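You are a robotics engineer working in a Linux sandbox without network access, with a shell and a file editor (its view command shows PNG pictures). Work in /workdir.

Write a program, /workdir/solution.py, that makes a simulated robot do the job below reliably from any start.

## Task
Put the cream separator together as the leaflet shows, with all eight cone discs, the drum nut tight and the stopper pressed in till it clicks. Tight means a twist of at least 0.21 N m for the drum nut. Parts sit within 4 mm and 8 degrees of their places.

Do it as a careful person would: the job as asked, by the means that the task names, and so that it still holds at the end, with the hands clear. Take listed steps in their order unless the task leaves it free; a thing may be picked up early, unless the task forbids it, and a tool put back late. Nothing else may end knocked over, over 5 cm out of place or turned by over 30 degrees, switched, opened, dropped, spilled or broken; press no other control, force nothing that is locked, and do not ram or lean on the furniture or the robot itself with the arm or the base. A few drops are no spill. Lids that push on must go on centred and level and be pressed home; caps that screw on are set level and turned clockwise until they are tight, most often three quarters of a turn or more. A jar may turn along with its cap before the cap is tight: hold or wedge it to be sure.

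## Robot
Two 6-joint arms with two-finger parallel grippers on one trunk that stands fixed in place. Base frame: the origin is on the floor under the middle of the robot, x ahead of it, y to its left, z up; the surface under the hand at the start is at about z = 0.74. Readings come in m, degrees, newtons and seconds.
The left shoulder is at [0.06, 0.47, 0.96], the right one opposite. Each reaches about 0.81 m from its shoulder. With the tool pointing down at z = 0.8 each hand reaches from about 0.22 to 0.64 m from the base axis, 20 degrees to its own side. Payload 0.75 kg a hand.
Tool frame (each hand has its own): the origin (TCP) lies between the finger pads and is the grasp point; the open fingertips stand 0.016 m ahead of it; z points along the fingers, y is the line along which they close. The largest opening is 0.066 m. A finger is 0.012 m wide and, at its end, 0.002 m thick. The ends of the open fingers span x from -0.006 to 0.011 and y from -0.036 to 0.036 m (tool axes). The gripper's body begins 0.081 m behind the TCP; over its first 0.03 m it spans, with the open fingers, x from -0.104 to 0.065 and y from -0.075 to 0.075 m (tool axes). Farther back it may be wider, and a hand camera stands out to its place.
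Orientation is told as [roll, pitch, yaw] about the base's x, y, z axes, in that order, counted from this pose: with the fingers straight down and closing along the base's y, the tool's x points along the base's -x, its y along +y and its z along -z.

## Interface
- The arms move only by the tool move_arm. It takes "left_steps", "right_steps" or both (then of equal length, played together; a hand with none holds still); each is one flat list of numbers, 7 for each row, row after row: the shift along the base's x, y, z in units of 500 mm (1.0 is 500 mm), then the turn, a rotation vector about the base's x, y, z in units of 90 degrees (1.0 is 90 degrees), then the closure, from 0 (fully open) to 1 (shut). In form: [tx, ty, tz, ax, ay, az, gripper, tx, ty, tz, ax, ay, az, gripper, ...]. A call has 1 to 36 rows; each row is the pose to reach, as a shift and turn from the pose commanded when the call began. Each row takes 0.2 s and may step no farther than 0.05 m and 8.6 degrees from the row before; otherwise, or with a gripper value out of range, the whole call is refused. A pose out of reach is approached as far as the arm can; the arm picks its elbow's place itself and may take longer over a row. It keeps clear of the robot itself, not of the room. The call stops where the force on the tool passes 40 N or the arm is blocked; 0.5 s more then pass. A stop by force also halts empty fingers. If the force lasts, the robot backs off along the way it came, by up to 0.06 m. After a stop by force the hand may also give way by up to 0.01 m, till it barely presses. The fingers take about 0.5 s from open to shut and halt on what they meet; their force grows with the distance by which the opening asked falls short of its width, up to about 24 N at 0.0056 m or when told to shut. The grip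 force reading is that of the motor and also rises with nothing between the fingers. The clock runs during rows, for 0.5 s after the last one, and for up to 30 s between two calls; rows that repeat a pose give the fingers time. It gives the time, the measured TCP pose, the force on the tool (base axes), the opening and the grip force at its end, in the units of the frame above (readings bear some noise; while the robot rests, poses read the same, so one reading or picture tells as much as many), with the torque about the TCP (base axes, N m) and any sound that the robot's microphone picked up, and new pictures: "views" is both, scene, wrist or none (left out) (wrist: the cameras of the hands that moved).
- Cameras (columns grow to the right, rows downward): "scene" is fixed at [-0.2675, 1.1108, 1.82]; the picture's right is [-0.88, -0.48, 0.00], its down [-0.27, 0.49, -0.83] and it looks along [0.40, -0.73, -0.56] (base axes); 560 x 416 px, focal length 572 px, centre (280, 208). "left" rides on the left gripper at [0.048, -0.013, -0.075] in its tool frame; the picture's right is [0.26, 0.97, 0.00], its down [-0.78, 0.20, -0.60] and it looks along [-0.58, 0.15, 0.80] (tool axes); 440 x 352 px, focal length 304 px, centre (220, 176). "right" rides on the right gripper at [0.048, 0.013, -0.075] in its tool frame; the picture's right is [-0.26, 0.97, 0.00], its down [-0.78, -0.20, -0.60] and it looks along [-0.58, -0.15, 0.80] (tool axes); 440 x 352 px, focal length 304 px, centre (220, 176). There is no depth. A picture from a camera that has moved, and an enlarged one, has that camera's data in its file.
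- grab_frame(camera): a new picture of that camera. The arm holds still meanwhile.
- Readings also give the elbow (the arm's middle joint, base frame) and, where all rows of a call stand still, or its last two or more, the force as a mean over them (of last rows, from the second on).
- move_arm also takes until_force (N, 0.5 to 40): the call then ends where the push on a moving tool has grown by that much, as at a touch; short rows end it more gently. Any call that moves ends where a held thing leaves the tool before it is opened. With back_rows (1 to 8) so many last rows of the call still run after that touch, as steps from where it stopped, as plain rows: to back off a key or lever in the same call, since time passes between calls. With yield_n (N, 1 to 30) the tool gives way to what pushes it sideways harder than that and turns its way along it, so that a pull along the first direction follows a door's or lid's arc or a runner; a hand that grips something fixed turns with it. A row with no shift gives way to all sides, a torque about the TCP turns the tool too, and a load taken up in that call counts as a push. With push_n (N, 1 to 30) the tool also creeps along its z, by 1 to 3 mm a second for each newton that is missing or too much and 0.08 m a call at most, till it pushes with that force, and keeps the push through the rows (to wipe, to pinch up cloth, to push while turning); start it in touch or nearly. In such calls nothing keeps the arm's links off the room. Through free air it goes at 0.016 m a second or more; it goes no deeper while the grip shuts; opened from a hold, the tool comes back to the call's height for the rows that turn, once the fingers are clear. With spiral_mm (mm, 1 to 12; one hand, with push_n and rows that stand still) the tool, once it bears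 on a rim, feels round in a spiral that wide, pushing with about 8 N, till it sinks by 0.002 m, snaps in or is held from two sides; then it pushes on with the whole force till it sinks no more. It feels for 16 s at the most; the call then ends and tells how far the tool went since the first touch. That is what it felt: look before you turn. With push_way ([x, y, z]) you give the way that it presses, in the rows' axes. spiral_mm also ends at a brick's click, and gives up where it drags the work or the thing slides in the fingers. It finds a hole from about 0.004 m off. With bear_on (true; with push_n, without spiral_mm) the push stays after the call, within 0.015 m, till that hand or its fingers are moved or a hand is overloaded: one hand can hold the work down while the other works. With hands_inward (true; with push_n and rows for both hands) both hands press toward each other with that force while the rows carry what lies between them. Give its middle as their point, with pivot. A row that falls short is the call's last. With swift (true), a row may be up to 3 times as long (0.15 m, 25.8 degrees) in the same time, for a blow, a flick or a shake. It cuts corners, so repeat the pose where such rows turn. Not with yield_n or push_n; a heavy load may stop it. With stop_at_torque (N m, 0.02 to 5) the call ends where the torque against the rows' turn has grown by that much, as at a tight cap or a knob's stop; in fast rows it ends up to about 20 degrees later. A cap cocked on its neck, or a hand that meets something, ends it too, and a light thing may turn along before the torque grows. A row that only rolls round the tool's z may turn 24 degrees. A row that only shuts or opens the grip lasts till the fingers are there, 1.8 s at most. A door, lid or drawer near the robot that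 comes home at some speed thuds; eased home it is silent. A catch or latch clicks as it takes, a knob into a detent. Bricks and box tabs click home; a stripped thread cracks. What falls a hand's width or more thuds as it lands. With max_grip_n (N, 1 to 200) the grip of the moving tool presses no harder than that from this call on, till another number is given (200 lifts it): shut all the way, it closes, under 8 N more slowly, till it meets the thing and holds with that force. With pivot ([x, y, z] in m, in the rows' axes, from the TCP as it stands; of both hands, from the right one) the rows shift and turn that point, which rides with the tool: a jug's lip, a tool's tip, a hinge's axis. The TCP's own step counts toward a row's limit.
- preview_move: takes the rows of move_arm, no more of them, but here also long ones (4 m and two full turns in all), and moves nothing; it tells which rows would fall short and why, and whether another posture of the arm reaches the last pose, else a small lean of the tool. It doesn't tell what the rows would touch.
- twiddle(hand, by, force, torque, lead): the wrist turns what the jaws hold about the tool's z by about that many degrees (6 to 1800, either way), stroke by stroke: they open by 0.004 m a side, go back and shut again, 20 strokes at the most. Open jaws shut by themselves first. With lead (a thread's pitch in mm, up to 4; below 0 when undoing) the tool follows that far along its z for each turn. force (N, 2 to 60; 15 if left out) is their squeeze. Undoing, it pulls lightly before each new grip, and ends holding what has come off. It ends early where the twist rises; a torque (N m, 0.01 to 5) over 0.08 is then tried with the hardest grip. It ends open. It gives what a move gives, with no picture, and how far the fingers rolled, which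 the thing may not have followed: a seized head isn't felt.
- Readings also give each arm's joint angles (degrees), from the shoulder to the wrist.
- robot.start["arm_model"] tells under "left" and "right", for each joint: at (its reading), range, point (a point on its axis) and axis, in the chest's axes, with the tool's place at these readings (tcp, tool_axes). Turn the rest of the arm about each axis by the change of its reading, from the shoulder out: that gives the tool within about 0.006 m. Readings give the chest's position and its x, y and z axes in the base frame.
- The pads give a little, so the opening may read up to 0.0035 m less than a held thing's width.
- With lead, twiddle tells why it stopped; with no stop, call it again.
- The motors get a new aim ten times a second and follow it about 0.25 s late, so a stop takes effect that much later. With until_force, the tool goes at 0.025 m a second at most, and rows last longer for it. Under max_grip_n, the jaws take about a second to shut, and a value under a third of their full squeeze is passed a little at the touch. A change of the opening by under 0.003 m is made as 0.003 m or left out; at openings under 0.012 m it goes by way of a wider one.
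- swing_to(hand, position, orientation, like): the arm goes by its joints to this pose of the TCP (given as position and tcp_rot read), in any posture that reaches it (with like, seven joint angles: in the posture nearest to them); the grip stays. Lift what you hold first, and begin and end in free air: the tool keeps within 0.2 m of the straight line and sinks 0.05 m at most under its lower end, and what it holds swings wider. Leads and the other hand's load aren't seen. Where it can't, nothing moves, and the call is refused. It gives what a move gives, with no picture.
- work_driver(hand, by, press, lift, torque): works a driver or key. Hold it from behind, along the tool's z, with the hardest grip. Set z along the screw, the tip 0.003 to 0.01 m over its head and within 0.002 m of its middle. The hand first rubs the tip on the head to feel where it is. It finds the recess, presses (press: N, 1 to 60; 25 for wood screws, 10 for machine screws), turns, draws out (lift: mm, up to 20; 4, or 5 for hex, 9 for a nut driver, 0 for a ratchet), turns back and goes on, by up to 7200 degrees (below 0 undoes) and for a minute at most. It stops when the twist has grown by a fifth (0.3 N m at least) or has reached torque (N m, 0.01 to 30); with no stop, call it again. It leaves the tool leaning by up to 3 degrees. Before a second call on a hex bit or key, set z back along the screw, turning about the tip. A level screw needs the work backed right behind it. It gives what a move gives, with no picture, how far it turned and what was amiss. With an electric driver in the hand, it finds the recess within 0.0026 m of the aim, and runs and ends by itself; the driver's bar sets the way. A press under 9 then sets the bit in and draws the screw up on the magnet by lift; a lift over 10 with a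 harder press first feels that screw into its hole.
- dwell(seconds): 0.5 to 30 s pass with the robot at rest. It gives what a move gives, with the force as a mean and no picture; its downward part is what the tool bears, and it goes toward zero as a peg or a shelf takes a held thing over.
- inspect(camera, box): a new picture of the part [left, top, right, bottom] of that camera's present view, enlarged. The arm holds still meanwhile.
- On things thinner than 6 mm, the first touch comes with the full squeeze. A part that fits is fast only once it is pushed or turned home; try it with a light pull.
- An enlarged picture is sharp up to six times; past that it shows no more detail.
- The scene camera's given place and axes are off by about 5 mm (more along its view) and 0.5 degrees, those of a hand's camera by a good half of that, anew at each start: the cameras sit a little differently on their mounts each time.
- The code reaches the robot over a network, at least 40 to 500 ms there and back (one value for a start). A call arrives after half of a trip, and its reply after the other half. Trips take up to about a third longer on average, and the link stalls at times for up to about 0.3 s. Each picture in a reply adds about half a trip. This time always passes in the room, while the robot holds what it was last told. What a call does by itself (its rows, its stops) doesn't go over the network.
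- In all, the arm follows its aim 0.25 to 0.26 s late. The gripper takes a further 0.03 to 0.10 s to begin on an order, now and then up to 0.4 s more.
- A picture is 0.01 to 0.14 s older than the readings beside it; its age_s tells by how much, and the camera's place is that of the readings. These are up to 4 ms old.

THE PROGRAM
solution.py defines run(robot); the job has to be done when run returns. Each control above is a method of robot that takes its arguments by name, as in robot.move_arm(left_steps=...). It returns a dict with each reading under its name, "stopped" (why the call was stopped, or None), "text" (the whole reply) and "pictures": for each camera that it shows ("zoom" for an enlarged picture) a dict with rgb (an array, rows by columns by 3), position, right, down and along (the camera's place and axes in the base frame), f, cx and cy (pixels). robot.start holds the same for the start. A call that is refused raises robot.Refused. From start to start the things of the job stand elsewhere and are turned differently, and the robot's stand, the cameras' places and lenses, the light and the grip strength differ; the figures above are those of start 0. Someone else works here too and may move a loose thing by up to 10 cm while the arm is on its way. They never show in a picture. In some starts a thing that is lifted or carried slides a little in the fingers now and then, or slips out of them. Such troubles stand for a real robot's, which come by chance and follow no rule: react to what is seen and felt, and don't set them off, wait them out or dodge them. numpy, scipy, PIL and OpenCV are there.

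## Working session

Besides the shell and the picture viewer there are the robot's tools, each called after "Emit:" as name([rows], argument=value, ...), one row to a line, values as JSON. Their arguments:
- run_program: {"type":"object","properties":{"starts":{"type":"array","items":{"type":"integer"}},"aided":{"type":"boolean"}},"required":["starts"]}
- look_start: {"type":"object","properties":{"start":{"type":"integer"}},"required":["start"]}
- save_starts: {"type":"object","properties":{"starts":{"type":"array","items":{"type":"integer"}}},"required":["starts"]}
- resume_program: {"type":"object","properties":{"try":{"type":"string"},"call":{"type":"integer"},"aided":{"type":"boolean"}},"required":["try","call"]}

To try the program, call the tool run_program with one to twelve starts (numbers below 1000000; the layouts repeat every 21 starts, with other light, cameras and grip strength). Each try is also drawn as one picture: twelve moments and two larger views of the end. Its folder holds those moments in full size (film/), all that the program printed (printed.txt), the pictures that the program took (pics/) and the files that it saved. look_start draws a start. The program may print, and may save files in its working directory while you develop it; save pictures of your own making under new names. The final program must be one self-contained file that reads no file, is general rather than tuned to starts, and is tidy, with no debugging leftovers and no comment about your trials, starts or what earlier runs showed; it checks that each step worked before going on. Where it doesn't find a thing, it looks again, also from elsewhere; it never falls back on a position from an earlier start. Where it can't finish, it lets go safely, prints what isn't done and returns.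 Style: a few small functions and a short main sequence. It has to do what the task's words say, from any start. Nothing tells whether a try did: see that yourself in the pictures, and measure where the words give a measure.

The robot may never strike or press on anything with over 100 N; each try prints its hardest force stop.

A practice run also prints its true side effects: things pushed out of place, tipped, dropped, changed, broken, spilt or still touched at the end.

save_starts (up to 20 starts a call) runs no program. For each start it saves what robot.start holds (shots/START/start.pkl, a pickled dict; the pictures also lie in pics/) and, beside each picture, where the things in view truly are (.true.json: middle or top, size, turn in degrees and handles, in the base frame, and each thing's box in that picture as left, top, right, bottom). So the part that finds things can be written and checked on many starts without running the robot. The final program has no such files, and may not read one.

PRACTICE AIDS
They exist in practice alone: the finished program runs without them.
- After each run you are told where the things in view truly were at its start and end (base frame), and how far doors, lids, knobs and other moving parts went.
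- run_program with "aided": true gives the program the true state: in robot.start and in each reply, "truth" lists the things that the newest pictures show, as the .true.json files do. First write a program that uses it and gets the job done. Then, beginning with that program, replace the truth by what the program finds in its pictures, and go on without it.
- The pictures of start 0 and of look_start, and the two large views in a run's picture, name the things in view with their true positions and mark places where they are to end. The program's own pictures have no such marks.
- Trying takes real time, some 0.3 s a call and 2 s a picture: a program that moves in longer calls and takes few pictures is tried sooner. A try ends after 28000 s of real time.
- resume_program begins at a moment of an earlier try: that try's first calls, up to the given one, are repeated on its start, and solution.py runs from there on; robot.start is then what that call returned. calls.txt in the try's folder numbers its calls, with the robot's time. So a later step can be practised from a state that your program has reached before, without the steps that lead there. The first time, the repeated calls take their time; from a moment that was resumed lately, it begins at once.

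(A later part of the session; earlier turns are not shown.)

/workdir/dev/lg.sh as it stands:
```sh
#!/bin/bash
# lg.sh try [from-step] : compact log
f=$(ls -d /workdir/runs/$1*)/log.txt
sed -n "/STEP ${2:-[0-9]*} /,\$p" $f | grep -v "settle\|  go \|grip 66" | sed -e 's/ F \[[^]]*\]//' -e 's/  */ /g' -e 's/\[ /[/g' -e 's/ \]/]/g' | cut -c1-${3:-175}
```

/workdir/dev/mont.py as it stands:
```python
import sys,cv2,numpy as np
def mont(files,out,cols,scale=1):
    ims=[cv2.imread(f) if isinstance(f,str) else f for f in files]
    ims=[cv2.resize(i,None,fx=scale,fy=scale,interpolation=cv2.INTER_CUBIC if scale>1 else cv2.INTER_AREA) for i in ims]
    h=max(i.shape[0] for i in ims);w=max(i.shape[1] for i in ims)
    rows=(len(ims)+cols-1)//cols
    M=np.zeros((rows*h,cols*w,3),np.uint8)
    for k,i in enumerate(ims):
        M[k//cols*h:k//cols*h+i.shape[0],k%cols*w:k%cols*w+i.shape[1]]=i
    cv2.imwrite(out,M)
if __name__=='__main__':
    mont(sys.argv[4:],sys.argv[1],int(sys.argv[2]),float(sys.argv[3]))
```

```bash
cd /workdir && for s in 0 4 29; do echo == $s; grep -E "STEP|MOVE|TROUBLE|STOPPED|PUSH|SOUND|SEARCH|FOUND|GAVE|ALL DONE|click|thud" runs/033_start$s/log.txt | cut -c1-220 | head -50; done
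```

```text
== 0
[46] STEP 14 skim milk spout
[46]  MOVE skim milk spout [0.381, -0.509, 0.74] right cost 0.2 tilt 0 side -1 az 12 0 to housing [0.474, -0.251]
[94]  MOVED True skim milk spout rel [  0.8   0.6 113.6] lean [0.1 0.1] yaw 130 aside 1.0 over -0.2
[94]  MOVE skim milk spout [0.475, -0.251, 0.854] right cost 0.2 tilt 0 side -1 az 12 12 to housing [0.474, -0.251]
[119]  MOVED True skim milk spout rel [  0.3   0.3 113.8] lean [0.1 0.2] yaw 129 aside 0.4 over 0.0
[119] STEP 15 cream spout
[119]  MOVE cream spout [0.687, -0.322, 0.739] right cost 1.2 tilt 10 side -1 az 312 156 to skim milk spout [0.474, -0.251]
[162]  MOVED True cream spout rel [ -0.3   1.9 185.2] lean [0.7 0.9] yaw -125 aside 1.2 over 0.2
[162] STEP 16 float chamber
[162]  MOVE float chamber [0.379, -0.822, 0.74] right cost 0.3 tilt 0 side 1 az 312 48 to cream spout [0.474, -0.25]
[200]  MOVED True float chamber rel [  0.8   2.5 211.8] lean [-0.1 -0.2] yaw 91 aside 1.0 over 0.3
[200] STEP 17 float
[200]  MOVE float [0.525, -0.025, 0.739] right cost 2.2 tilt -20 side 1 az 204 252 to float chamber [0.474, -0.249]
[236]  MOVED True float rel [  0.4   1.5 226. ] lean [-4.4 -0.8] yaw 43 aside 1.0 over 4.1
[236] STEP 18 bowl
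[236]  MOVE bowl [0.645, -0.624, 0.74] right cost 0.3 tilt 10 side -1 az 312 0 to float chamber [0.474, -0.249]
[243] TROUBLE the fingers missed the bowl
[249]  MOVED False bowl rel [ 168.8 -372.9    1.4] lean [-0.2 -1.6] yaw -10 aside 411.7 over -242.6
[249]  MOVE bowl [0.642, -0.624, 0.741] right cost 0.3 tilt 10 side -1 az 312 0 to float chamber [0.474, -0.249]
[259] TROUBLE the fingers missed the bowl
[265]  MOVED False bowl rel [ 167.2 -374.4    1. ] lean [ 0.  -0.3] yaw -9 aside 412.4 over -244.2
[265]  MOVE bowl [0.641, -0.626, 0.741] right cost 0.3 tilt 10 side -1 az 312 0 to float chamber [0.474, -0.249]
[273] TROUBLE the fingers missed the bowl
[279]  MOVED False bowl rel [ 165.6 -376.1    1. ] lean [-0.  -0.1] yaw -10 aside 413.3 over -244.4
[279]  MOVE bowl [0.639, -0.627, 0.741] right cost 0.3 tilt 10 side -1 az 312 0 to float chamber [0.474, -0.249]
[311]  MOVED True bowl rel [  1.    3.4 246.2] lean [ 0.7 -0.8] yaw 41 aside 1.0 over 1.7
[311] STEP 19 stopper
[311]  MOVE stopper [0.556, -0.423, 0.743] right cost 0.6 tilt -20 side 1 az 300 180 to bowl [0.475, -0.248]
[327] SOUND thud
[327] TEXT heard: thud
[352] PUSH 10 [0.4692, -0.249, 1.0684] [6.8, 4.3, 4.2] 0.0226 []
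[353] PUSH 16 [0.4678, -0.2498, 1.0234] [4.3, 2.9, 4.2] 0.0226 []
[354] PUSH 22 [0.4672, -0.2505, 0.9785] [1.3, 0.8, 3.5] 0.0226 []
[355] PUSH 30 [0.4743, -0.251, 0.9459] [2.2, 0.0, 16.1] 0.0226 []
[355] TROUBLE the stopper does not click
[450]  SEARCH stopper [0.559, -0.423, 0.741]
[460]  FOUND stopper [0.555, -0.421, 0.74]
[460]  MOVED False stopper rel [  81.6 -170.1   -0. ] lean [0.9 0.8] yaw -0 aside 195.7 over -254.9
[460]  MOVE stopper [0.555, -0.421, 0.74] right cost 0.6 tilt -20 side 1 az 300 180 to bowl [0.475, -0.248]
[498] PUSH 10 [0.4395, -0.2594, 1.0285] [1.0, -0.5, 3.9] 0.0226 []
[499] PUSH 16 [0.4391, -0.2596, 0.9808] [1.7, 0.7, 4.1] 0.0226 []
[500] PUSH 22 [0.4434, -0.2584, 0.9422] [4.4, 1.8, 13.4] 0.0226 []
[501] PUSH 30 [0.4562, -0.2544, 0.9322] [5.3, 1.0, 27.0] 0.0224 []
[501] TROUBLE the stopper does not click
[505] STOPPED stopped in row 30 (right hand): the force on the tool passed its limit at 40 N (the readings are from after the stop); the commanded pose is now the measured one
[511]  MOVED False stopper rel [ -11.  -232.9    5.1] lean [-22.2  16.1] yaw 20 aside 239.8 over -247.1
[511]  MOVE stopper [0.463, -0.484, 0.745] right cost 0.7 tilt -30 side 1 az 312 252 to bowl [0.475, -0.248]
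[514] TROUBLE the stopper is not where it was
[519]  SEARCH stopper [0.467, -0.483, 0.735]
[602] GAVE UP the stopper was not found
== 4
[46] STEP 14 skim milk spout
[46]  MOVE skim milk spout [0.274, -0.465, 0.74] right cost 0.3 tilt 0 side 1 az 264 108 to housing [0.469, -0.249]
[89]  MOVED True skim milk spout rel [  1.2   0.6 113.5] lean [-0.2  0.4] yaw 125 aside 1.3 over -0.0
[89] STEP 15 cream spout
[89]  MOVE cream spout [0.466, -0.425, 0.74] right cost 0.5 tilt 0 side -1 az 336 276 to skim milk spout [0.47, -0.248]
[118]  MOVED True cream spout rel [  0.9   1.6 185. ] lean [-0.1 -3.2] yaw -122 aside 0.7 over 2.0
[118] STEP 16 float chamber
[118]  MOVE float chamber [0.4, -0.786, 0.74] right cost 0.3 tilt 0 side -1 az 312 0 to cream spout [0.47, -0.247]
[152]  MOVED True float chamber rel [  0.2   2.1 211. ] lean [-0.1  0. ] yaw 47 aside 2.0 over -0.6
[152] STEP 17 float
[152]  MOVE float [0.454, -0.058, 0.739] right cost 1.1 tilt 0 side 1 az 60 84 to float chamber [0.469, -0.246]
[193]  MOVED True float rel [  1.5   1.6 223.5] lean [-0.9 -0. ] yaw 33 aside 1.8 over -0.1
[193] STEP 18 bowl
[193]  MOVE bowl [0.608, -0.699, 0.74] right cost 0.2 tilt 0 side -1 az 288 348 to float chamber [0.469, -0.246]
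[202] TROUBLE the fingers missed the bowl
[208]  MOVED False bowl rel [ 136.7 -452.6    1.3] lean [-0.1  0. ] yaw -6 aside 474.9 over -244.1
[208]  MOVE bowl [0.606, -0.701, 0.741] right cost 0.2 tilt 0 side -1 az 288 348 to float chamber [0.469, -0.246]
[231]  MOVED True bowl rel [  1.2   1.7 246.8] lean [0.1 0.2] yaw 41 aside 1.3 over 1.5
[231] STEP 19 stopper
[231]  MOVE stopper [0.613, -0.442, 0.745] right cost 0.6 tilt -20 side 1 az 264 240 to bowl [0.47, -0.247]
[283] PUSH 10 [0.4702, -0.2497, 1.0958] [5.4, 3.3, 12.2] 0.0223 []
[284] PUSH 16 [0.4707, -0.2483, 1.0953] [5.3, 2.6, 20.5] 0.0223 []
[285] PUSH 22 [0.4708, -0.2479, 1.0937] [4.9, 1.6, 29.9] 0.0223 []
[285] SOUND snap
[286] PUSH 30 [0.4729, -0.2487, 1.0595] [4.9, 2.9, 21.0] 0.0152 []
[286] TROUBLE the stopper does not click
[417] STOPPED stopped in row 5 (right hand): the force on the tool passed its limit at 40 N (the readings are from after the stop); the commanded pose is now the measured one
[423]  MOVED False stopper rel [ 149.8 -187.1   13.3] lean [-1.3  4.8] yaw 41 aside 239.8 over -241.2
[423]  MOVE stopper [0.619, -0.436, 0.753] right cost 0.6 tilt -20 side 1 az 264 240 to bowl [0.47, -0.247]
[433] TROUBLE the stopper is not where it was
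[438]  MOVED False stopper rel [ 145.9 -192.     9.4] lean [ 0.8 -1.1] yaw 42 aside 241.2 over -245.4
[438]  MOVE stopper [0.615, -0.441, 0.749] right cost 0.6 tilt -20 side 1 az 264 240 to bowl [0.47, -0.247]
[446] TROUBLE the stopper is not where it was
[451]  MOVED False stopper rel [ 142.9 -191.     8.6] lean [ 2.1 -1.8] yaw 49 aside 238.7 over -246.1
[451]  MOVE stopper [0.612, -0.44, 0.749] right cost 0.6 tilt -20 side 1 az 264 240 to bowl [0.47, -0.247]
[463] TROUBLE the stopper is not where it was
[468]  MOVED False stopper rel [ 148.2 -197.4   14.7] lean [-6.   1.7] yaw 55 aside 247.0 over -239.7
[468]  MOVE stopper [0.617, -0.446, 0.755] right cost 0.6 tilt -20 side 1 az 288 240 to bowl [0.47, -0.247]
[482] TROUBLE the stopper is not where it was
[487]  MOVED False stopper rel [ 144.8 -195.9   12.9] lean [ 2.1 -5.2] yaw 54 aside 243.7 over -241.5
[487]  MOVE stopper [0.614, -0.445, 0.753] right cost 0.6 tilt -20 side 1 az 252 240 to bowl [0.47, -0.247]
[495] TROUBLE the stopper is not where it was
[500]  MOVED False stopper rel [ 142.4 -192.1   10.8] lean [-1.6  2.9] yaw 55 aside 239.3 over -243.9
[500]  MOVE stopper [0.612, -0.441, 0.751] right cost 0.6 tilt -20 side 1 az 276 240 to bowl [0.47, -0.247]
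[513] TROUBLE the stopper is not where it was
[518]  MOVED False stopper rel [ 142.2 -194.    12.9] lean [-2.5 -0.8] yaw 59 aside 240.6 over -241.9
[518]  MOVE stopper [0.611, -0.443, 0.753] right cost 0.6 tilt -20 side 1 az 276 240 to bowl [0.47, -0.247]
[532] TROUBLE the fingers missed the stopper
[538]  MOVED False stopper rel [ 144.8 -193.1   10.6] lean [-4.5 -0.8] yaw 62 aside 241.5 over -243.9
[538] GAVE UP the stopper is not in its place
== 29
[46] STEP 14 skim milk spout
[46]  MOVE skim milk spout [0.278, -0.326, 0.74] right cost 0.3 tilt 0 side -1 az 120 336 to housing [0.472, -0.15]
[94]  MOVED True skim milk spout rel [  1.    0.4 114.4] lean [ 0.2 -0.3] yaw 123 aside 1.0 over 0.7
[94] STEP 15 cream spout
[94]  MOVE cream spout [0.431, -0.347, 0.739] right cost 0.5 tilt 0 side -1 az 48 0 to skim milk spout [0.473, -0.149]
[123]  MOVED True cream spout rel [  2.2   0.6 185.8] lean [ 0.1 -0.2] yaw -124 aside 1.2 over 0.0
[123] STEP 16 float chamber
[123]  MOVE float chamber [0.39, -0.579, 0.74] right cost 0.4 tilt 0 side -1 az 348 348 to cream spout [0.475, -0.149]
[156]  MOVED True float chamber rel [  1.6   0.8 212.3] lean [ 0.1 -0.1] yaw 1 aside 0.5 over 0.7
[156] STEP 17 float
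[156]  MOVE float [0.599, 0.129, 0.74] left cost 8.3 tilt -30 side 1 az 96 180 to mark [0.44, 0.03]
[180] STOPPED stopped in row 25 (left hand): the force on the tool passed its limit at 66 N (the readings are from after the stop); the commanded pose is now the measured one
[180] TROUBLE the left arm stopped: stopped in row 25 (left hand): the force on the tool passed its limit at 66 N (the readings are from after the stop); the commanded pose is now the measured one
[203]  MOVED False float rel [130.9 277.9   0.9] lean [ 3.  -1.5] yaw 7 aside 190.7 over 2.5
[203]  MOVE float [0.603, 0.128, 0.741] left cost 8.0 tilt -20 side 1 az 132 180 to mark [0.44, 0.03]
[242]  MOVED True float rel [-30.5 176.5   0.8] lean [-4.7  1.1] yaw 60 aside 3.8 over 3.1
[242]  MOVE float [0.442, 0.027, 0.741] right cost 2.5 tilt -10 side 1 az 204 168 to float chamber [0.474, -0.149]
[281]  MOVED True float rel [  2.8  -6.1 230.6] lean [10.2 -5.6] yaw 22 aside 7.1 over 12.1
[281] STEP 18 bowl
[288]  SEARCH necked disc [0.556, 0.007, 0.74]
[298]  FOUND necked disc [0.618, 0.022, 0.739]
[298]  MOVE bowl [0.675, -0.663, 0.74] right cost 0.3 tilt 10 side -1 az 288 0 to float chamber [0.474, -0.149]
[322] SOUND thud
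[322] TEXT heard: thud | stops so far: 1, the hardest at 66 N
[330]  SEARCH bowl [0.474, -0.149, 0.985]
[423] GAVE UP the bowl was not found
```

View /workdir/runs/033_start4/film.png

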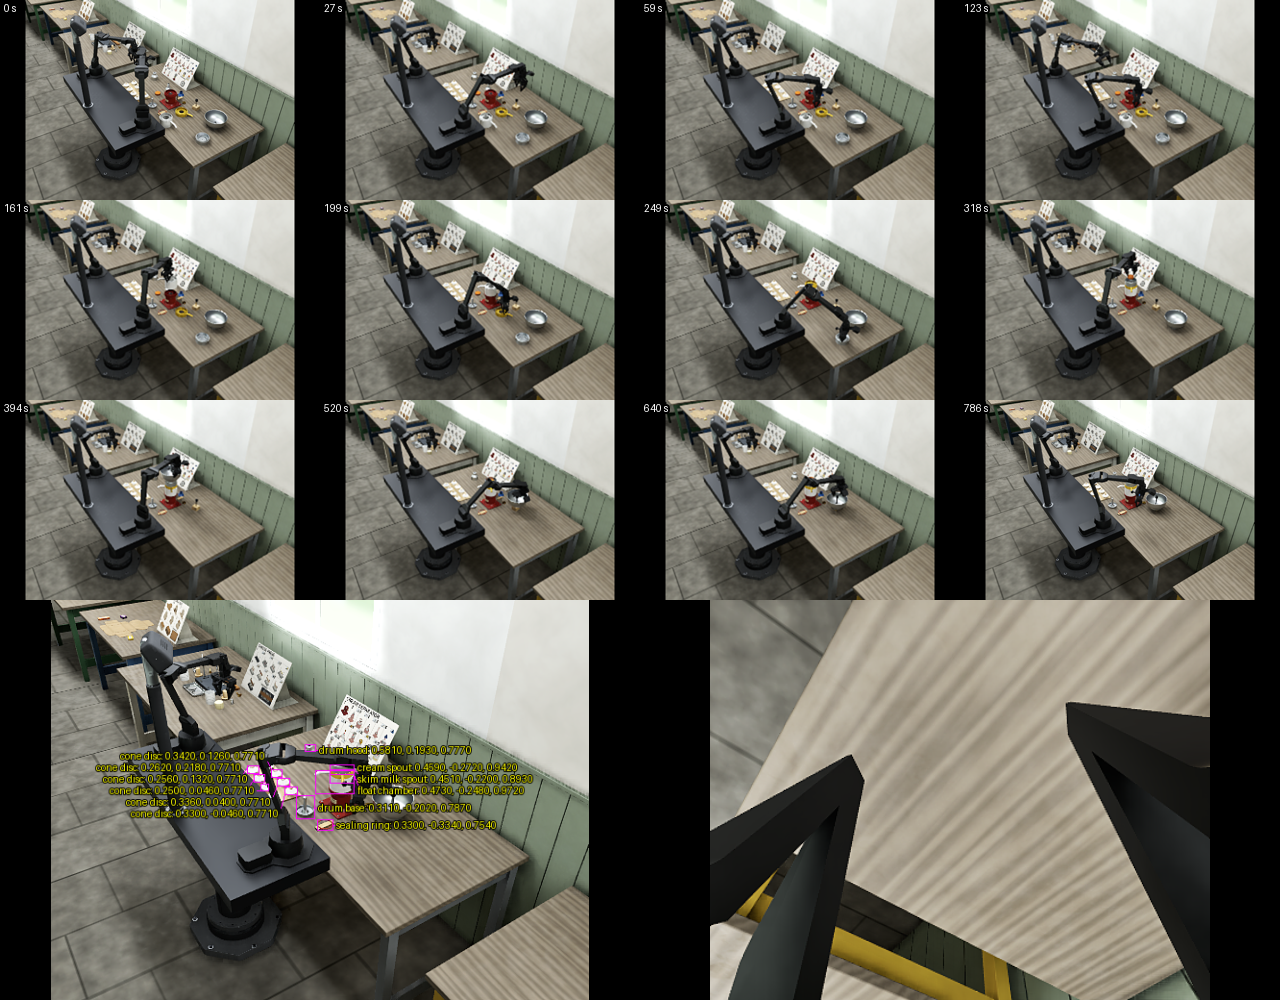

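```bash
cd /workdir && dev/lg.sh 033_start4 18 190 | head -90; grep -h "snap" runs/033_start4/log.txt runs/033_start4/calls.txt | cut -c1-400
```

```text
[193] STEP 18 bowl
[193] MOVE bowl [0.608, -0.699, 0.74] right cost 0.2 tilt 0 side -1 az 288 348 to float chamber [0.469, -0.246]
[196] look r free sup 0.68/408 ch [-1. 0.4 1.1 -0. -0.1 -3.3] bowl rel [137.7 -449.8 1.6] lean [-0.1 0.] | 
[197] straight to z 110.4 err [0.4 0.6 -1.6] gap 19.4 
[198] straight to z 80.9 err [1.2 -0.7 -0.4] gap 19.4 
[201] look r free sup 0.62/326 ch [-0.6 0.3 0.2 0. 0.3 -1.6] bowl rel [137. -449.5 1.8] lean [0.2 -0.] | 
[202] grip 0.0 -> 4.9 32.7 moved [1.3 0.1 0.4]
[202] TROUBLE the fingers missed the bowl
[204] grip 14.9 -> 14.9 0.1 moved [0.8 -0.7 -0.]
[208] look r free sup 0.64/640 ch [-2.1 -2.3 0.8 -0. -0.1 -0.1] bowl rel [136.7 -452.6 1.3] lean [-0.1 0.] | 
[208] MOVED False bowl rel [136.7 -452.6 1.3] lean [-0.1 0.] yaw -6 aside 474.9 over -244.1
[208] MOVE bowl [0.606, -0.701, 0.741] right cost 0.2 tilt 0 side -1 az 288 348 to float chamber [0.469, -0.246]
[211] look r free sup 0.65/479 ch [-0.3 -0. 0.4 -0.5 0. -1.8] bowl rel [136.4 -452.6 1.7] lean [-0.1 0.5] | 
[212] straight to z 110.9 err [0.1 -1. -0.3] gap 19.9 
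[213] straight to z 81.4 err [0.4 -1.1 0.2] gap 19.9 
[214] look r free sup 0.61/334 ch [-0. 0.1 0.1 0.2 0.1 -0.] bowl rel [136.3 -452.5 1.8] lean [-0. 0.3] | 
[215] grip 0.0 -> 4.6 33.1 moved [0.4 2.5 0.1]
[217] look r held sup 0.58/429 ch [-6.4 -13.8 13.7 7.7 0.4 8.6] bowl rel [125.4 -460.8 8.4] lean [7.9 1.6] | 
[219] look r held sup 0.60/428 ch [0.8 -2.3 0.8 1.7 0. -0.] bowl rel [-2.3 -4.5 270.1] lean [0.6 2.2] | 
[220] straight to z 337.3 err [-0.9 2.7 -0.7] gap 3.0 foot 255.3
[221] look r held sup 0.62/428 ch [0.1 -0.3 -0.2 0.2 -0. 0.4] bowl rel [-1.5 4.2 255.2] lean [0.1 0.5] | 
[223] straight to z 324.6 err [1.4 -0.9 2.7] gap 3.0 foot 247.0
[225] look r held sup 0.62/424 ch [0.1 -0. -0.1 0. -0. 0.3] bowl rel [1.7 1.3 247.1] lean [-0.2 -0.1] | 
[227] grip 13.0 -> 13.0 0.0 moved [-0.2 1.3 2.]
[231] look r free sup 0.68/646 ch [1.2 -0.4 1.3 -0.2 0.1 -2.] bowl rel [1.2 1.7 246.8] lean [0.1 0.2] | 
[231] MOVED True bowl rel [1.2 1.7 246.8] lean [0.1 0.2] yaw 41 aside 1.3 over 1.5
[231] CHECKPOINT 19 248s
[231] STEP 19 stopper
[231] MOVE stopper [0.613, -0.442, 0.745] right cost 0.6 tilt -20 side 1 az 264 240 to bowl [0.47, -0.247]
[234] look r free sup 0.92/232 ch [-1.7 -0.2 0.1 -0.1 0.2 0.4] stopper rel [142.6 -193.8 4.7] lean [0.2 0.1] | 
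[235] straight to z 123.6 err [-1.4 1.2 -1.9] gap 39.0 
[238] straight to z 101.6 err [-1.2 -1. 0.] gap 39.0 
[244] look r free sup 0.94/260 ch [0.6 0.1 0.3 0. -0.2 5.5] stopper rel [143.2 -193.7 5.] lean [-0. 0.1] | 
[250] grip 0.0 -> 22.3 33.1 moved [-0.4 0.1 -0.8]
[252] look r held sup 0.88/163 ch [-0.1 0.8 -0. -0.6 -0.2 -0.2] stopper rel [139.6 -193. 52.3] lean [0.3 0.2] | 
[254] look r held sup 0.85/161 ch [-0.2 -0.4 -0.2 0.3 -0.1 0.1] stopper rel [0.7 0.7 356.7] lean [0.1 -0.2] | 
[255] straight to z 435.3 err [1.3 -0.3 -0.2] gap 22.3 foot 339.1
[258] straight to z 422.0 err [-0.8 1.1 0.6] gap 22.3 foot 326.6
[261] straight to z 410.3 err [-1. 0.3 0.6] gap 22.3 foot 314.9
[262] straight to z 398.9 err [-0.1 1.7 1.4] gap 22.3 foot 304.3
[265] straight to z 388.1 err [1. -0.9 -0.1] gap 22.3 foot 292.0
[267] straight to z 375.9 err [0.6 0. 1.2] gap 22.3 foot 281.0
[270] straight to z 375.0 err [0.7 1.8 -0.2] gap 22.3 foot 278.9
[271] look r held sup 0.83/161 ch [-0.3 -0.5 0.2 0.3 -0.1 0.1] stopper rel [1.3 4.1 278.3] lean [0.1 -0.4] | bowl:0.40/270/1
[280] straight to z 363.3 err [0. 1.4 -0.6] gap 22.3 foot 266.4
[282] look r held sup 0.80/151 ch [-1.9 3.1 -0.7 -0.4 -1.4 -4.2] stopper rel [2.9 -0.3 266.3] lean [-1. 2.1] | bowl:0.47/299/0
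[283] PUSH 10 [0.4702, -0.2497, 1.0958] [5.4, 3.3, 12.2] 0.0223 []
[284] PUSH 16 [0.4707, -0.2483, 1.0953] [5.3, 2.6, 20.5] 0.0223 []
[285] PUSH 22 [0.4708, -0.2479, 1.0937] [4.9, 1.6, 29.9] 0.0223 []
[285] SOUND snap
[285] TEXT heard: snap
[286] PUSH 30 [0.4729, -0.2487, 1.0595] [4.9, 2.9, 21.0] 0.0152 []
[286] TROUBLE the stopper does not click
[288] look r held sup 0.39/117 ch [7.2 -0.7 2.2 -2. 6.3 3.5] stopper rel [-21.6 -9.6 303.9] lean [-4.1 -1.9] | bowl:0.01/355/1 disc:0.00/285/0 disc:0.00/182/0
[290] look r held sup 0.38/115 ch [-4.2 -6. -2.6 3.6 -2.8 -0.7] stopper rel [147. -203.7 49.4] lean [3.1 3.6] | 
[291] straight to z 133.1 err [19.5 7.3 8.4] gap 15.0 foot 46.4
[294] straight to z 132.1 err [4.7 -0.2 -1.2] gap 15.0 foot 35.9
[295] look r held sup 0.54/76 ch [-12.1 -10. -9. 6.2 -8.3 0.] stopper rel [137.3 -206.7 41.] lean [6.9 7.6] | 
[304] straight to z 121.3 err [1.7 3.5 -0.8] gap 15.0 foot 28.9
[307] straight to z 106.5 err [6.6 1. 8.9] gap 15.0 foot 23.7
[309] look r held sup 0.56/93 ch [1.2 5.1 -0.8 -2. 0.5 -4.5] stopper rel [159.8 -192.7 26.1] lean [-5.4 -0.3] | 
[310] straight to z 120.5 err [2.7 -5.4 5.3] gap 15.0 foot 35.9
[311] look r held sup 0.53/92 ch [-0.6 -0.2 -0.4 0.3 -0.4 0.1] stopper rel [149.5 -201.5 35.8] lean [-1.4 1.6] | 
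[318] straight to z 111.6 err [2.2 1.1 2.4] gap 15.0 foot 24.2
[321] straight to z 99.0 err [5.1 0.6 4.3] gap 15.0 foot 13.5
[324] straight to z 90.4 err [4.1 1.7 8.5] gap 14.9 foot 9.2
[326] look r held sup 0.55/93 ch [-2.2 3.4 -4.2 -0.4 -2.2 -3.4] stopper rel [152.6 -194.6 12.4] lean [-2.4 1.8] | 
[327] straight to z 103.4 err [-0.7 -1.3 -1.4] gap 14.9 foot 15.2
[328] look r held sup 0.56/94 ch [-0.3 0.6 -0.5 -0.4 -0.3 -0.1] stopper rel [144.5 -196.5 15.5] lean [-0.4 0.9] | 
[330] straight to z 90.5 err [4.8 1.8 9.5] gap 14.9 foot 13.5
[332] look r held sup 0.51/99 ch [1.6 -2.1 -5.7 1.9 -0.9 0.2] stopper rel [150.6 -192.3 19.] lean [0.5 0.3] | 
[333] straight to z 103.8 err [-1.8 1.3 -4.] gap 14.9 foot 19.0
[334] look r held sup 0.56/99 ch [0.3 3.2 -6.1 -3.2 -1.6 1.8] stopper rel [146.2 -195.7 24.5] lean [-1.7 1.9] | 
[343] straight to z 90.3 err [7.1 -0.3 9.2] gap 14.8 foot 24.2
[345] look r held sup 0.49/101 ch [3.9 -0.6 -0.3 2.4 1.7 -1.9] stopper rel [152.7 -189.6 26.6] lean [-0.5 -2.] | 
[346] straight to z 103.9 err [-0.7 -2.3 -5.5] gap 14.8 foot 25.3
[347] look r held sup 0.65/104 ch [-10.9 -7.5 -21.2 11.1 -9.6 -6.2] stopper rel [132.7 -214.2 38.4] lean [6.8 9.8] | 
[356] straight to z 88.8 err [3.9 1.7 9.8] gap 14.6 foot 35.6
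[358] look r held sup 0.72/139 ch [-1.7 -1.2 -5.5 0.8 -4.4 0.2] stopper rel [147.1 -196.8 38.5] lean [1. 3.6] | nut:0.00/266/0
[359] straight to z 103.5 err [-1.8 2.2 -4.2] gap 14.6 foot 38.6
[360] look r held sup 0.67/149 ch [0. -0.7 0.1 0.5 -0.2 0.] stopper rel [141.8 -192.5 38.5] lean [0.8 0.8] | nut:0.00/286/0
[364] straight to z 87.4 err [6.4 -0.6 11.3] gap 14.6 foot 37.7
[366] look r held sup 0.65/149 ch [0.4 -0.1 0.5 0.2 0.2 -0.1] stopper rel [152.6 -191.5 37.7] lean [-0.4 -0.] | nut:0.00/287/0
[367] straight to z 102.7 err [-3.8 -0.7 -4.7] gap 14.6 foot 37.2
[368] look r held sup 0.67/153 ch [0. 0.4 -0.6 -0.3 -0.1 -0.2] stopper rel [140.6 -193.5 37.7] lean [1.1 0.8] | nut:0.00/286/0
[372] straight to z 86.2 err [6.4 0.5 11.2] gap 14.9 foot 36.9
[374] look r held sup 0.66/158 ch [0.4 0.4 0.6 -0.3 0.1 0.] stopper rel [149.7 -191.6 36.9] lean [-0.3 -0.4] | nut:0.00/287/0
[375] straight to z 101.4 err [-1.6 -1.1 -3.7] gap 14.5 foot 37.4
[376] look r held sup 0.70/160 ch [-1.1 0.9 -2.3 0.3 -0.9 -1.1] stopper rel [140.7 -197.9 38.4] lean [0.2 2.2] | nut:0.00/287/0
[385] straight to z 85.3 err [3.7 1. 10.8] gap 14.6 foot 36.4
[285] SOUND snap
[285] TEXT heard: snap
```

```bash
cd /workdir && dev/lg.sh 033_start0 17 190 | head -110
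```

```text
[200] STEP 17 float
[200] MOVE float [0.525, -0.025, 0.739] right cost 2.2 tilt -20 side 1 az 204 252 to float chamber [0.474, -0.249]
[204] look r free sup 0.92/276 ch [0.2 -0.7 1.9 0.1 0.2 -0.5] float rel [51.3 226. 1.4] lean [0. -0.2] | 
[205] straight to z 38.0 err [-1.2 0.7 -0.5] gap 66.0 
[211] straight to z 23.0 err [0.7 1.3 2.2] gap 66.0 
[213] look r free sup 0.90/276 ch [-0. -0.1 -0.6 -0. -0. -2.4] float rel [51.3 226. 0.8] lean [0. -0.2] | 
[214] grip 0.0 -> 52.3 23.8 moved [-0.4 -0.8 -0.5]
[216] look r held sup 0.86/216 ch [-0.5 0.2 -0.1 0.7 1. 0.2] float rel [48.1 223.2 16.3] lean [0.1 -1.2] | 
[220] look r held sup 0.90/212 ch [-1. -0.3 2.3 1.6 0.3 -2.2] float rel [1.3 1.4 272.3] lean [0.8 -0.6] | disc:0.50/395/0
[221] straight to z 280.4 err [-0. 0.2 -0.3] gap 51.8 foot 256.1
[222] straight to z 268.1 err [-1.2 3.2 1.1] gap 51.8 foot 245.2
[225] straight to z 263.0 err [0.7 1.5 0.6] gap 51.8 foot 239.6
[226] look r held sup 0.88/216 ch [-0.3 0.1 0.4 0.3 -1.2 0.1] float rel [1.5 3.5 238.9] lean [0.1 1.3] | disc:0.45/239/1
[228] straight to z 255.3 err [-0.3 -0.3 1.] gap 51.8 foot 232.0
[230] look r held sup 0.82/212 ch [-0.1 0.1 0.1 -0.9 -0.1 -0.2] float rel [0.1 2. 231.8] lean [-0.8 0.1] | cham:0.46/1140/4 disc:0.47/264/0
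[232] grip 61.8 -> 61.9 0.1 moved [0. 0.2 0.]
[236] look r free sup 0.81/220 ch [-0.2 -0.8 2. 1. -4.3 -4.9] float rel [0.4 1.5 226.] lean [-4.4 -0.8] | 
[236] MOVED True float rel [0.4 1.5 226.] lean [-4.4 -0.8] yaw 43 aside 1.0 over 4.1
[236] CHECKPOINT 18 252s
[236] STEP 18 bowl
[236] MOVE bowl [0.645, -0.624, 0.74] right cost 0.3 tilt 10 side -1 az 312 0 to float chamber [0.474, -0.249]
[239] look r free sup 0.74/212 ch [-1.5 0.8 0.8 -0.4 0.7 -3.9] bowl rel [169.4 -372. 1.2] lean [0.7 0.2] | 
[240] straight to z 111.7 err [-0.4 0.4 -0.2] gap 19.9 
[241] straight to z 82.2 err [0.2 -0.8 1.] gap 19.9 
[242] look r free sup 0.58/225 ch [0.3 -0.2 0.2 -0.3 -0.2 -2.] bowl rel [169.7 -372.3 1.3] lean [0.5 0.5] | 
[243] grip 0.0 -> 5.3 23.4 moved [0.1 0.4 -0.2]
[243] TROUBLE the fingers missed the bowl
[245] grip 15.2 -> 15.1 0.1 moved [-0.2 0.2 -0.1]
[249] look r free sup 0.61/683 ch [-2.1 -0.2 1. 1.6 -0.2 -2.3] bowl rel [168.8 -372.9 1.4] lean [-0.2 -1.6] | 
[249] MOVED False bowl rel [168.8 -372.9 1.4] lean [-0.2 -1.6] yaw -10 aside 411.7 over -242.6
[249] MOVE bowl [0.642, -0.624, 0.741] right cost 0.3 tilt 10 side -1 az 312 0 to float chamber [0.474, -0.249]
[252] look r free sup 0.68/256 ch [-2.5 0.7 1.5 -1.2 1.6 -0.5] bowl rel [166.3 -372.3 2.8] lean [1.4 -0.4] | 
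[253] straight to z 113.5 err [-1.2 -1.7 1.7] gap 20.2 
[255] straight to z 84.0 err [1.2 -0.1 1.1] gap 20.2 
[257] look r free sup 0.58/237 ch [1.5 -1.1 -1.7 -0.1 -0.5 3.8] bowl rel [167.8 -373.4 1.1] lean [0.9 -0.3] | 
[259] grip 0.0 -> 5.0 24.1 moved [1.3 -0.6 -0.1]
[259] TROUBLE the fingers missed the bowl
[261] grip 15.0 -> 15.0 0.1 moved [-0.1 0.2 -0.]
[265] look r free sup 0.59/663 ch [-1.6 -1.4 -0.4 0.3 0.1 -2.4] bowl rel [167.2 -374.4 1.] lean [0. -0.3] | 
[265] MOVED False bowl rel [167.2 -374.4 1.] lean [0. -0.3] yaw -9 aside 412.4 over -244.2
[265] MOVE bowl [0.641, -0.626, 0.741] right cost 0.3 tilt 10 side -1 az 312 0 to float chamber [0.474, -0.249]
[268] look r free sup 0.64/290 ch [-1. -0.3 0.3 -0.1 0.7 3.1] bowl rel [166.2 -374.7 1.3] lean [0.8 -0.1] | 
[269] straight to z 111.6 err [-1.3 -1.5 0.2] gap 19.6 
[271] straight to z 82.1 err [0.3 -0.3 -0.5] gap 19.6 
[272] look r free sup 0.55/241 ch [0.3 -0.2 0.2 0.1 -0.2 -1.5] bowl rel [166.5 -374.9 1.5] lean [0.6 -0.2] | 
[273] grip 0.0 -> 5.0 24.3 moved [0.3 0.3 -0.5]
[273] TROUBLE the fingers missed the bowl
[275] grip 14.9 -> 14.6 0.1 moved [-1.4 0.5 0.2]
[279] look r free sup 0.62/670 ch [-1.7 -1.7 0. 0.1 -0. -2.4] bowl rel [165.6 -376.1 1.] lean [-0. -0.1] | 
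[279] MOVED False bowl rel [165.6 -376.1 1.] lean [-0. -0.1] yaw -10 aside 413.3 over -244.4
[279] MOVE bowl [0.639, -0.627, 0.741] right cost 0.3 tilt 10 side -1 az 312 0 to float chamber [0.474, -0.249]
[282] look r free sup 0.70/220 ch [-1.7 -0.1 0.3 -0.4 0.8 3.2] bowl rel [163.9 -376.2 1.3] lean [0.8 0.3] | 
[283] straight to z 112.1 err [0.8 -1.7 1.6] gap 19.7 
[285] straight to z 82.6 err [-0.6 0.9 -1.] gap 19.7 
[288] look r free sup 0.60/225 ch [0.7 0.1 0.1 0.1 -0.2 -0.] bowl rel [164.6 -376.2 1.4] lean [0.6 0.2] | 
[292] grip 0.0 -> 4.3 23.7 moved [1.9 0.3 1.1]
[294] look r held sup 0.70/167 ch [3.7 -14.1 10.7 7.5 -0.3 -2.4] bowl rel [150.4 -380.3 9.5] lean [6.9 5.3] | 
[296] look r held sup 0.77/167 ch [0.4 -2.9 3. 2.1 -0. 0.5] bowl rel [-0. -2.5 267.5] lean [0.3 2.4] | 
[297] straight to z 338.6 err [-0.4 0.8 1.] gap 2.8 foot 257.0
[298] look r held sup 0.76/174 ch [-0.1 0.1 0.4 0.1 -0.2 0.5] bowl rel [-0.1 3. 256.8] lean [-0.3 0.2] | 
[303] straight to z 327.3 err [0.1 -0.4 2.5] gap 2.8 foot 247.3
[305] look r held sup 0.70/171 ch [0.2 0.6 -0.5 -0.3 -0.2 0.4] bowl rel [1.3 2.7 247.6] lean [-0.4 -0.4] | 
[307] grip 12.8 -> 12.7 0.3 moved [0.2 0.4 -0.1]
[311] look r free sup 0.67/677 ch [0.2 1. 0.7 0.8 0.7 -1.] bowl rel [1. 3.4 246.2] lean [0.7 -0.8] | 
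[311] MOVED True bowl rel [1. 3.4 246.2] lean [0.7 -0.8] yaw 41 aside 1.0 over 1.7
[311] CHECKPOINT 19 312s
[311] STEP 19 stopper
[311] MOVE stopper [0.556, -0.423, 0.743] right cost 0.6 tilt -20 side 1 az 300 180 to bowl [0.475, -0.248]
[314] look r free sup 0.87/241 ch [-1.1 1.2 -0.2 -0.3 -0.3 2.9] stopper rel [81.8 -170.8 3.2] lean [-0.5 0.3] | 
[315] straight to z 122.1 err [0. -0.6 -0.5] gap 39.6 
[316] straight to z 100.1 err [1. -0.3 -0.9] gap 39.6 
[317] look r free sup 0.95/259 ch [0.2 0.2 1.1 -0.1 -0.1 -5.8] stopper rel [82. -170.6 4.3] lean [-0.5 0.4] | 
[323] grip 0.0 -> 22.6 24.2 moved [0.4 0. -0.5]
[325] look r held sup 0.81/158 ch [0.3 -0.2 0.2 0.3 0.2 0.1] stopper rel [80.5 -169.9 54.2] lean [0.1 0.4] | 
[327] SOUND thud
[327] TEXT heard: thud
[328] look r held sup 0.82/154 ch [-0.5 0.4 -0.3 -0.2 -0.2 -0.] stopper rel [-0.3 6. 355.7] lean [0.4 -0.6] | bowl:0.07/330/16
[329] straight to z 436.2 err [0.2 1.2 0.9] gap 22.6 foot 339.6
[331] straight to z 425.3 err [0.7 1.1 0.4] gap 22.6 foot 328.2
[333] straight to z 413.3 err [0.4 0.3 -0.4] gap 22.6 foot 315.4
[334] straight to z 400.9 err [-0.3 -0.2 0.1] gap 22.6 foot 303.5
[335] straight to z 389.0 err [0.1 -0.2 -0.3] gap 22.6 foot 291.3
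[336] straight to z 376.8 err [-0. 0.9 0.3] gap 22.6 foot 279.5
[337] look r held sup 0.86/124 ch [-4.3 -7.6 -1.2 4.7 -2.4 -0.] stopper rel [-3.4 12.5 278.8] lean [2.6 -4.7] | bowl:0.06/265/30
[346] straight to z 365.1 err [-0.2 0.3 3.2] gap 22.6 foot 270.2
[349] straight to z 365.1 err [0.3 -3.2 -0.] gap 22.6 foot 267.0
[351] look r held sup 0.87/124 ch [1.9 -3.1 0.4 3.4 1.5 -3.4] stopper rel [2.9 2. 266.7] lean [-0.9 -1.3] | 
[352] PUSH 10 [0.4692, -0.249, 1.0684] [6.8, 4.3, 4.2] 0.0226 []
[353] PUSH 16 [0.4678, -0.2498, 1.0234] [4.3, 2.9, 4.2] 0.0226 []
[354] PUSH 22 [0.4672, -0.2505, 0.9785] [1.3, 0.8, 3.5] 0.0226 []
[355] PUSH 30 [0.4743, -0.251, 0.9459] [2.2, 0.0, 16.1] 0.0226 []
[355] TROUBLE the stopper does not click
[357] look r held sup 0.73/148 ch [4.5 -10.2 3.2 6.2 4. 0.3] stopper rel [-108.1 -27.3 273.8] lean [1.6 -9.9] | bowl:0.12/156/0 ring:0.47/123/0 disc:0.28/305/7 disc:0.06/298/2 disc:0.00/137/
[360] look r held sup 0.81/171 ch [1.4 0.9 -0. -0.7 0.3 -0.2] stopper rel [117.2 -177.4 -3.4] lean [-0.5 -1.4] | 
[361] straight to z 138.8 err [23.8 7.4 10.1] gap 22.6 foot 48.4
[364] straight to z 137.8 err [11.3 1.8 9.5] gap 22.6 foot 46.5
[365] look r held sup 0.80/170 ch [-0. 0.4 0. -0.2 -0. -0.] stopper rel [95.4 -168.2 46.6] lean [-1.1 -0.6] | 
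[374] straight to z 135.6 err [10.3 -0.5 10.8] gap 22.8 foot 45.7
[376] look r held sup 0.71/170 ch [-3.6 5.6 -2.1 -2.6 -2.2 -0.4] stopper rel [100.3 -171.9 47.8] lean [-4.2 0.] | 
[377] straight to z 151.1 err [-2.3 -0.3 -3.8] gap 22.6 foot 48.4
[378] look r held sup 0.86/153 ch [1.5 11. -1.1 -7.5 -0.4 0.1] stopper rel [88.5 -167. 51.6] lean [-6.3 -2.3] | 
[387] straight to z 134.2 err [5.4 0.4 11.6] gap 22.7 foot 49.4
[389] look r held sup 0.83/157 ch [1.4 -1.1 -0.5 1.1 0.9 0.5] stopper rel [89. -169.8 50.4] lean [-0.2 -0.4] | 
[390] straight to z 149.9 err [4. 0.5 -4.] gap 22.6 foot 50.4
[391] look r held sup 0.87/157 ch [1.3 -1.5 0.2 0.8 0.7 0.2] stopper rel [84.2 -169.8 50.6] lean [0.9 -0.4] | 
[398] straight to z 134.0 err [12.3 0.9 9.9] gap 23.2 foot 48.6
[400] look r held sup 0.75/199 ch [3.6 -6.6 -1.6 5.6 2.3 -2.5] stopper rel [87.2 -171.4 50.8] lean [3.7 0.4] | 
[401] straight to z 148.8 err [7.4 5.1 7.5] gap 23.0 foot 62.9
[402] look r held sup 0.75/197 ch [-0. 0.2 0.1 -0.4 -0. -0.1] stopper rel [90.3 -163.5 62.8] lean [-0.2 -1.6] | 
[411] straight to z 145.0 err [7.8 -0.7 -0.9] gap 22.9 foot 50.5
```

```bash
cd /workdir && sed -n '/^\[323\]/,/^\[329\]/p' runs/033_start0/log.txt | cut -c1-250; grep -E "^ *(32[4-8])\b" runs/033_start0/calls.txt | cut -c1-300; sed -n '/^\[156\]/,/^\[204\]/p' runs/033_start29/log.txt | cut -c1-200; cat dev/ld.py
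```

```text
[323]   grip 0.0 -> 22.6 24.2 moved [ 0.4  0.  -0.5]
[325]   look r held  sup 0.81/158 ch [ 0.3 -0.2  0.2  0.3  0.2  0.1] stopper rel [  80.5 -169.9   54.2] lean [0.1 0.4] | 
[327] SOUND thud
[327] TEXT heard: thud
[327]   go right [  33.   17.   42.  -11.  103. -152.] err [-1.1  2.9 -1.2] 15.1s
[328]   look r held  sup 0.82/154 ch [-0.5  0.4 -0.3 -0.2 -0.2 -0. ] stopper rel [ -0.3   6.  355.7] lean [ 0.4 -0.6] | bowl:0.07/330/16
[329]   straight to z 436.2 err [0.2 1.2 0.9] F [12.4, 7.8, 10.1] gap 22.6 foot 339.6
324 615.6 s move_arm
325 616.6 s move_arm
326 625.6 s move_arm
327 630.5 s move_arm
328 631.5 s move_arm
[156]   look r free  sup 0.54/1723 ch [-0.4  0.3  0.6  0.1  0.   3.5] float chamber rel [  1.6   0.8 212.3] lean [ 0.1 -0.1] | 
[156]      truth [0.474, -0.149, 0.972] [0.952, 0.993] yaw -36.0 tilt 0 est [0.4741, -0.149, 0.9726] 1
[156]  MOVED True float chamber rel [  1.6   0.8 212.3] lean [ 0.1 -0.1] yaw 1 aside 0.5 over 0.7
[156] CHECKPOINT 17 194s
[156] STEP 17 float
[156]  MOVE float [0.599, 0.129, 0.74] left cost 8.3 tilt -30 side 1 az 96 180 to mark [0.44, 0.03]
[157]   grip 66.0 -> 66.0 0.1 moved [-2.2  0.6 -0.3]
[159]   go left [ -23.   61.   46.  -32.   61. -108.] err [5.3 3.7 3.2] 2.5s
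[160]   look l free  sup 0.94/276 ch [-0.  -0.1  1.  -0.1  0.  -0. ] float rel [126.6 278.8   0.7] lean [-0.1  0.1] | 
[160]      truth [0.599, 0.128, 0.749] [0.74, 0.758] yaw -141.0 tilt 0 est [0.5991, 0.129, 0.7497] 0
[161]   straight to z 36.1 err [-1.3  0.4 -0.7] F [1.2, 0.2, 4.3] gap 66.0 
[166]   settle [-1.3  0.4 -0.7] -> [-2.2  1.2 -4. ] rot [ 0.9  0.8 -0.7] calls 5 F [-18.6, 7.7, 3.0]
[167]   straight to z 21.1 err [-2.4  0.6 -5.8] F [2.6, -2.4, 2.9] gap 66.0 
[169]   settle [-2.5  0.7 -5.9] -> [ 0.6 -0.4  1.1] rot [ 0.4  0.  -0.4] calls 2 F [-18.0, 6.7, 2.9]
[170]   look l free  sup 0.91/276 ch [-0.  -0.1 -0.7 -0.  -0.3 -4.9] float rel [126.6 278.7   0. ] lean [-0.4  0.2] | 
[170]      truth [0.599, 0.128, 0.749] [0.74, 0.758] yaw -141.0 tilt 0 est [0.599, 0.129, 0.749] -5
[175]   settle [1.1 0.3 1.4] -> [-0.2 -1.9  0. ] rot [-0.2  0.1 -1.4] calls 5 F [-3.1, 0.2, 2.8]
[176]   grip 0.0 -> 52.5 30.9 moved [ 1.2  1.1 -0.9]
[178]   look l held  sup 0.90/216 ch [ 0.2  0.  -0.2  1.  -0.1 -2. ] float rel [127.4 279.3  21.3] lean [-0.2  0.1] | 
[178]      truth [0.6, 0.128, 0.77] [0.761, 0.779] yaw -141.0 tilt 0 est [0.5998, 0.1296, 0.7703] -3
[180] STOPPED stopped in row 25 (left hand): the force on the tool passed its limit at 66 N (the readings are from after the stop); the commanded pose is now the measured one
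[180] TEXT stops so far: 1, the hardest at 66 N | stopped in row 25 (left hand): the force on the tool passed its limit at 66 N (the readings are from after the stop); the commanded pose is now the me
[180] TROUBLE the left arm stopped: stopped in row 25 (left hand): the force on the tool passed its limit at 66 N (the readings are from after the stop); the commanded pose is now the measured one
[181] TEXT stops so far: 1, the hardest at 66 N
[182]   look l held BAD sup 0.17/216 ch [-0. -0. -0. -0. -0. -0.] float rel [-32.7 183.   72.7] lean [-0.3  0.2] | disc:0.44/336/1
[182]      truth [0.441, 0.032, 0.822] [0.813, 0.831] yaw -55.0 tilt 0 est [0.4397, 0.0333, 0.8217] 83
[184]   go left [ -23.   62.   46.  -32.   60. -107.] err [-0.2  4.8  3.6] 6.6s
[185]   look l held  sup 0.91/216 ch [-0.2  0.1  0.1 -0.3 -0.5 -0.1] float rel [127.1 283.7  25.8] lean [-0.1 -0. ] | 
[185]      truth [0.6, 0.132, 0.775] [0.766, 0.784] yaw -137.0 tilt 1 est [0.5996, 0.1339, 0.7748] 1
[186]   straight to z 22.9 err [ 2.2  2.1 -1.2] F [-16.4, 7.4, 4.5] gap 52.5 foot 2.5
[187]   look l held  sup 0.93/216 ch [ 0.  -0.  -0.1  0.1 -0.2  0. ] float rel [129.  280.9   2.6] lean [-0.4 -0.2] | 
[187]      truth [0.602, 0.13, 0.752] [0.742, 0.761] yaw -139.0 tilt 1 est [0.6014, 0.1311, 0.7516] -1
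[191]   settle [2.4 2.1 0. ] -> [-0.1 -0.6  0.1] rot [-0.2  0.2 -0.6] calls 4 F [-18.6, 8.5, 3.4]
[191]   settle [-0.1 -0.6  0. ] -> [-0.1 -0.6  0. ] rot [-0.2  0.2 -0.6] calls 0 F [-18.6, 8.5, 3.4]
[192]   straight to z 14.8 err [ 3.5 -0.9  4.5] F [5.2, -0.3, 4.5] gap 52.5 foot 0.3
[194]   look l held  sup 0.92/220 ch [-0.   0.1  0.1  1.1 -0.  -3.4] float rel [130.3 277.6   0.2] lean [0.2 0.7] | 
[194]      truth [0.604, 0.126, 0.749] [0.74, 0.759] yaw -139.0 tilt 1 est [0.6028, 0.128, 0.7492] 3
[196]   grip 62.5 -> 62.7 0.1 moved [ 0.1 -0.  -0. ]
[198]   grip 66.0 -> 65.7 0.0 moved [ 1.5 -0.4  2.2]
[201]   grip 66.0 -> 65.7 0.0 moved [-0.  -0.1  0.6]
[202]   go left [ -22.   53.   47.  -30.   67. -110.] err [-1.  -0.6 -1.3] 0.4s
[203]   look l free  sup 0.95/200 ch [ 4.3 -0.9  1.2  1.6  3.   3.9] float rel [130.9 277.9   0.9] lean [ 3.  -1.5] | 
[203]      truth [0.604, 0.126, 0.749] [0.74, 0.758] yaw -139.0 tilt 0 est [0.6039, 0.1279, 0.7499] 7
[203]  MOVED False float rel [130.9 277.9   0.9] lean [ 3.  -1.5] yaw 7 aside 190.7 over 2.5
[203]  MOVE float [0.603, 0.128, 0.741] left cost 8.0 tilt -20 side 1 az 132 180 to mark [0.44, 0.03]
[204]   grip 66.0 -> 65.7 0.1 moved [-0.1  0.6  0.5]
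import glob,os,sys
os.chdir('/tmp')
src=''.join(open(f).read() for f in sorted(glob.glob('/workdir/src/*.py')))+'\nDRAW=False;LAST=0;RESUME=None\n'+open('/workdir/dev/wrap.py').read().replace("_L=open('log.txt','w')","_L=sys.stdout")
exec(src,globals())
def ld(run,name): return _load(glob.glob(f'/workdir/runs/{run}*/{name}.pkl')[0],None)
```

```bash
cd /workdir && ls runs/033_start0/film runs/033_start29/film; python3 dev/mont.py dev/m.png 3 0.5 runs/033_start0/look_0317.jpg runs/033_start0/look_0325.jpg runs/033_start0/look_0328.jpg runs/033_start4/look_0252.jpg runs/033_start4/look_0271.jpg runs/033_start4/look_0282.jpg
```

```text
runs/033_start0/film:
00_0s.png
01_42s.png
02_87s.png
03_144s.png
04_200s.png
05_289s.png
06_404s.png
07_556s.png
08_764s.png
09_893s.png
10_1046s.png
11_1222s.png

runs/033_start29/film:
00_0s.png
01_27s.png
02_63s.png
03_122s.png
04_163s.png
05_202s.png
06_267s.png
07_333s.png
08_420s.png
09_523s.png
10_694s.png
11_855s.png
```

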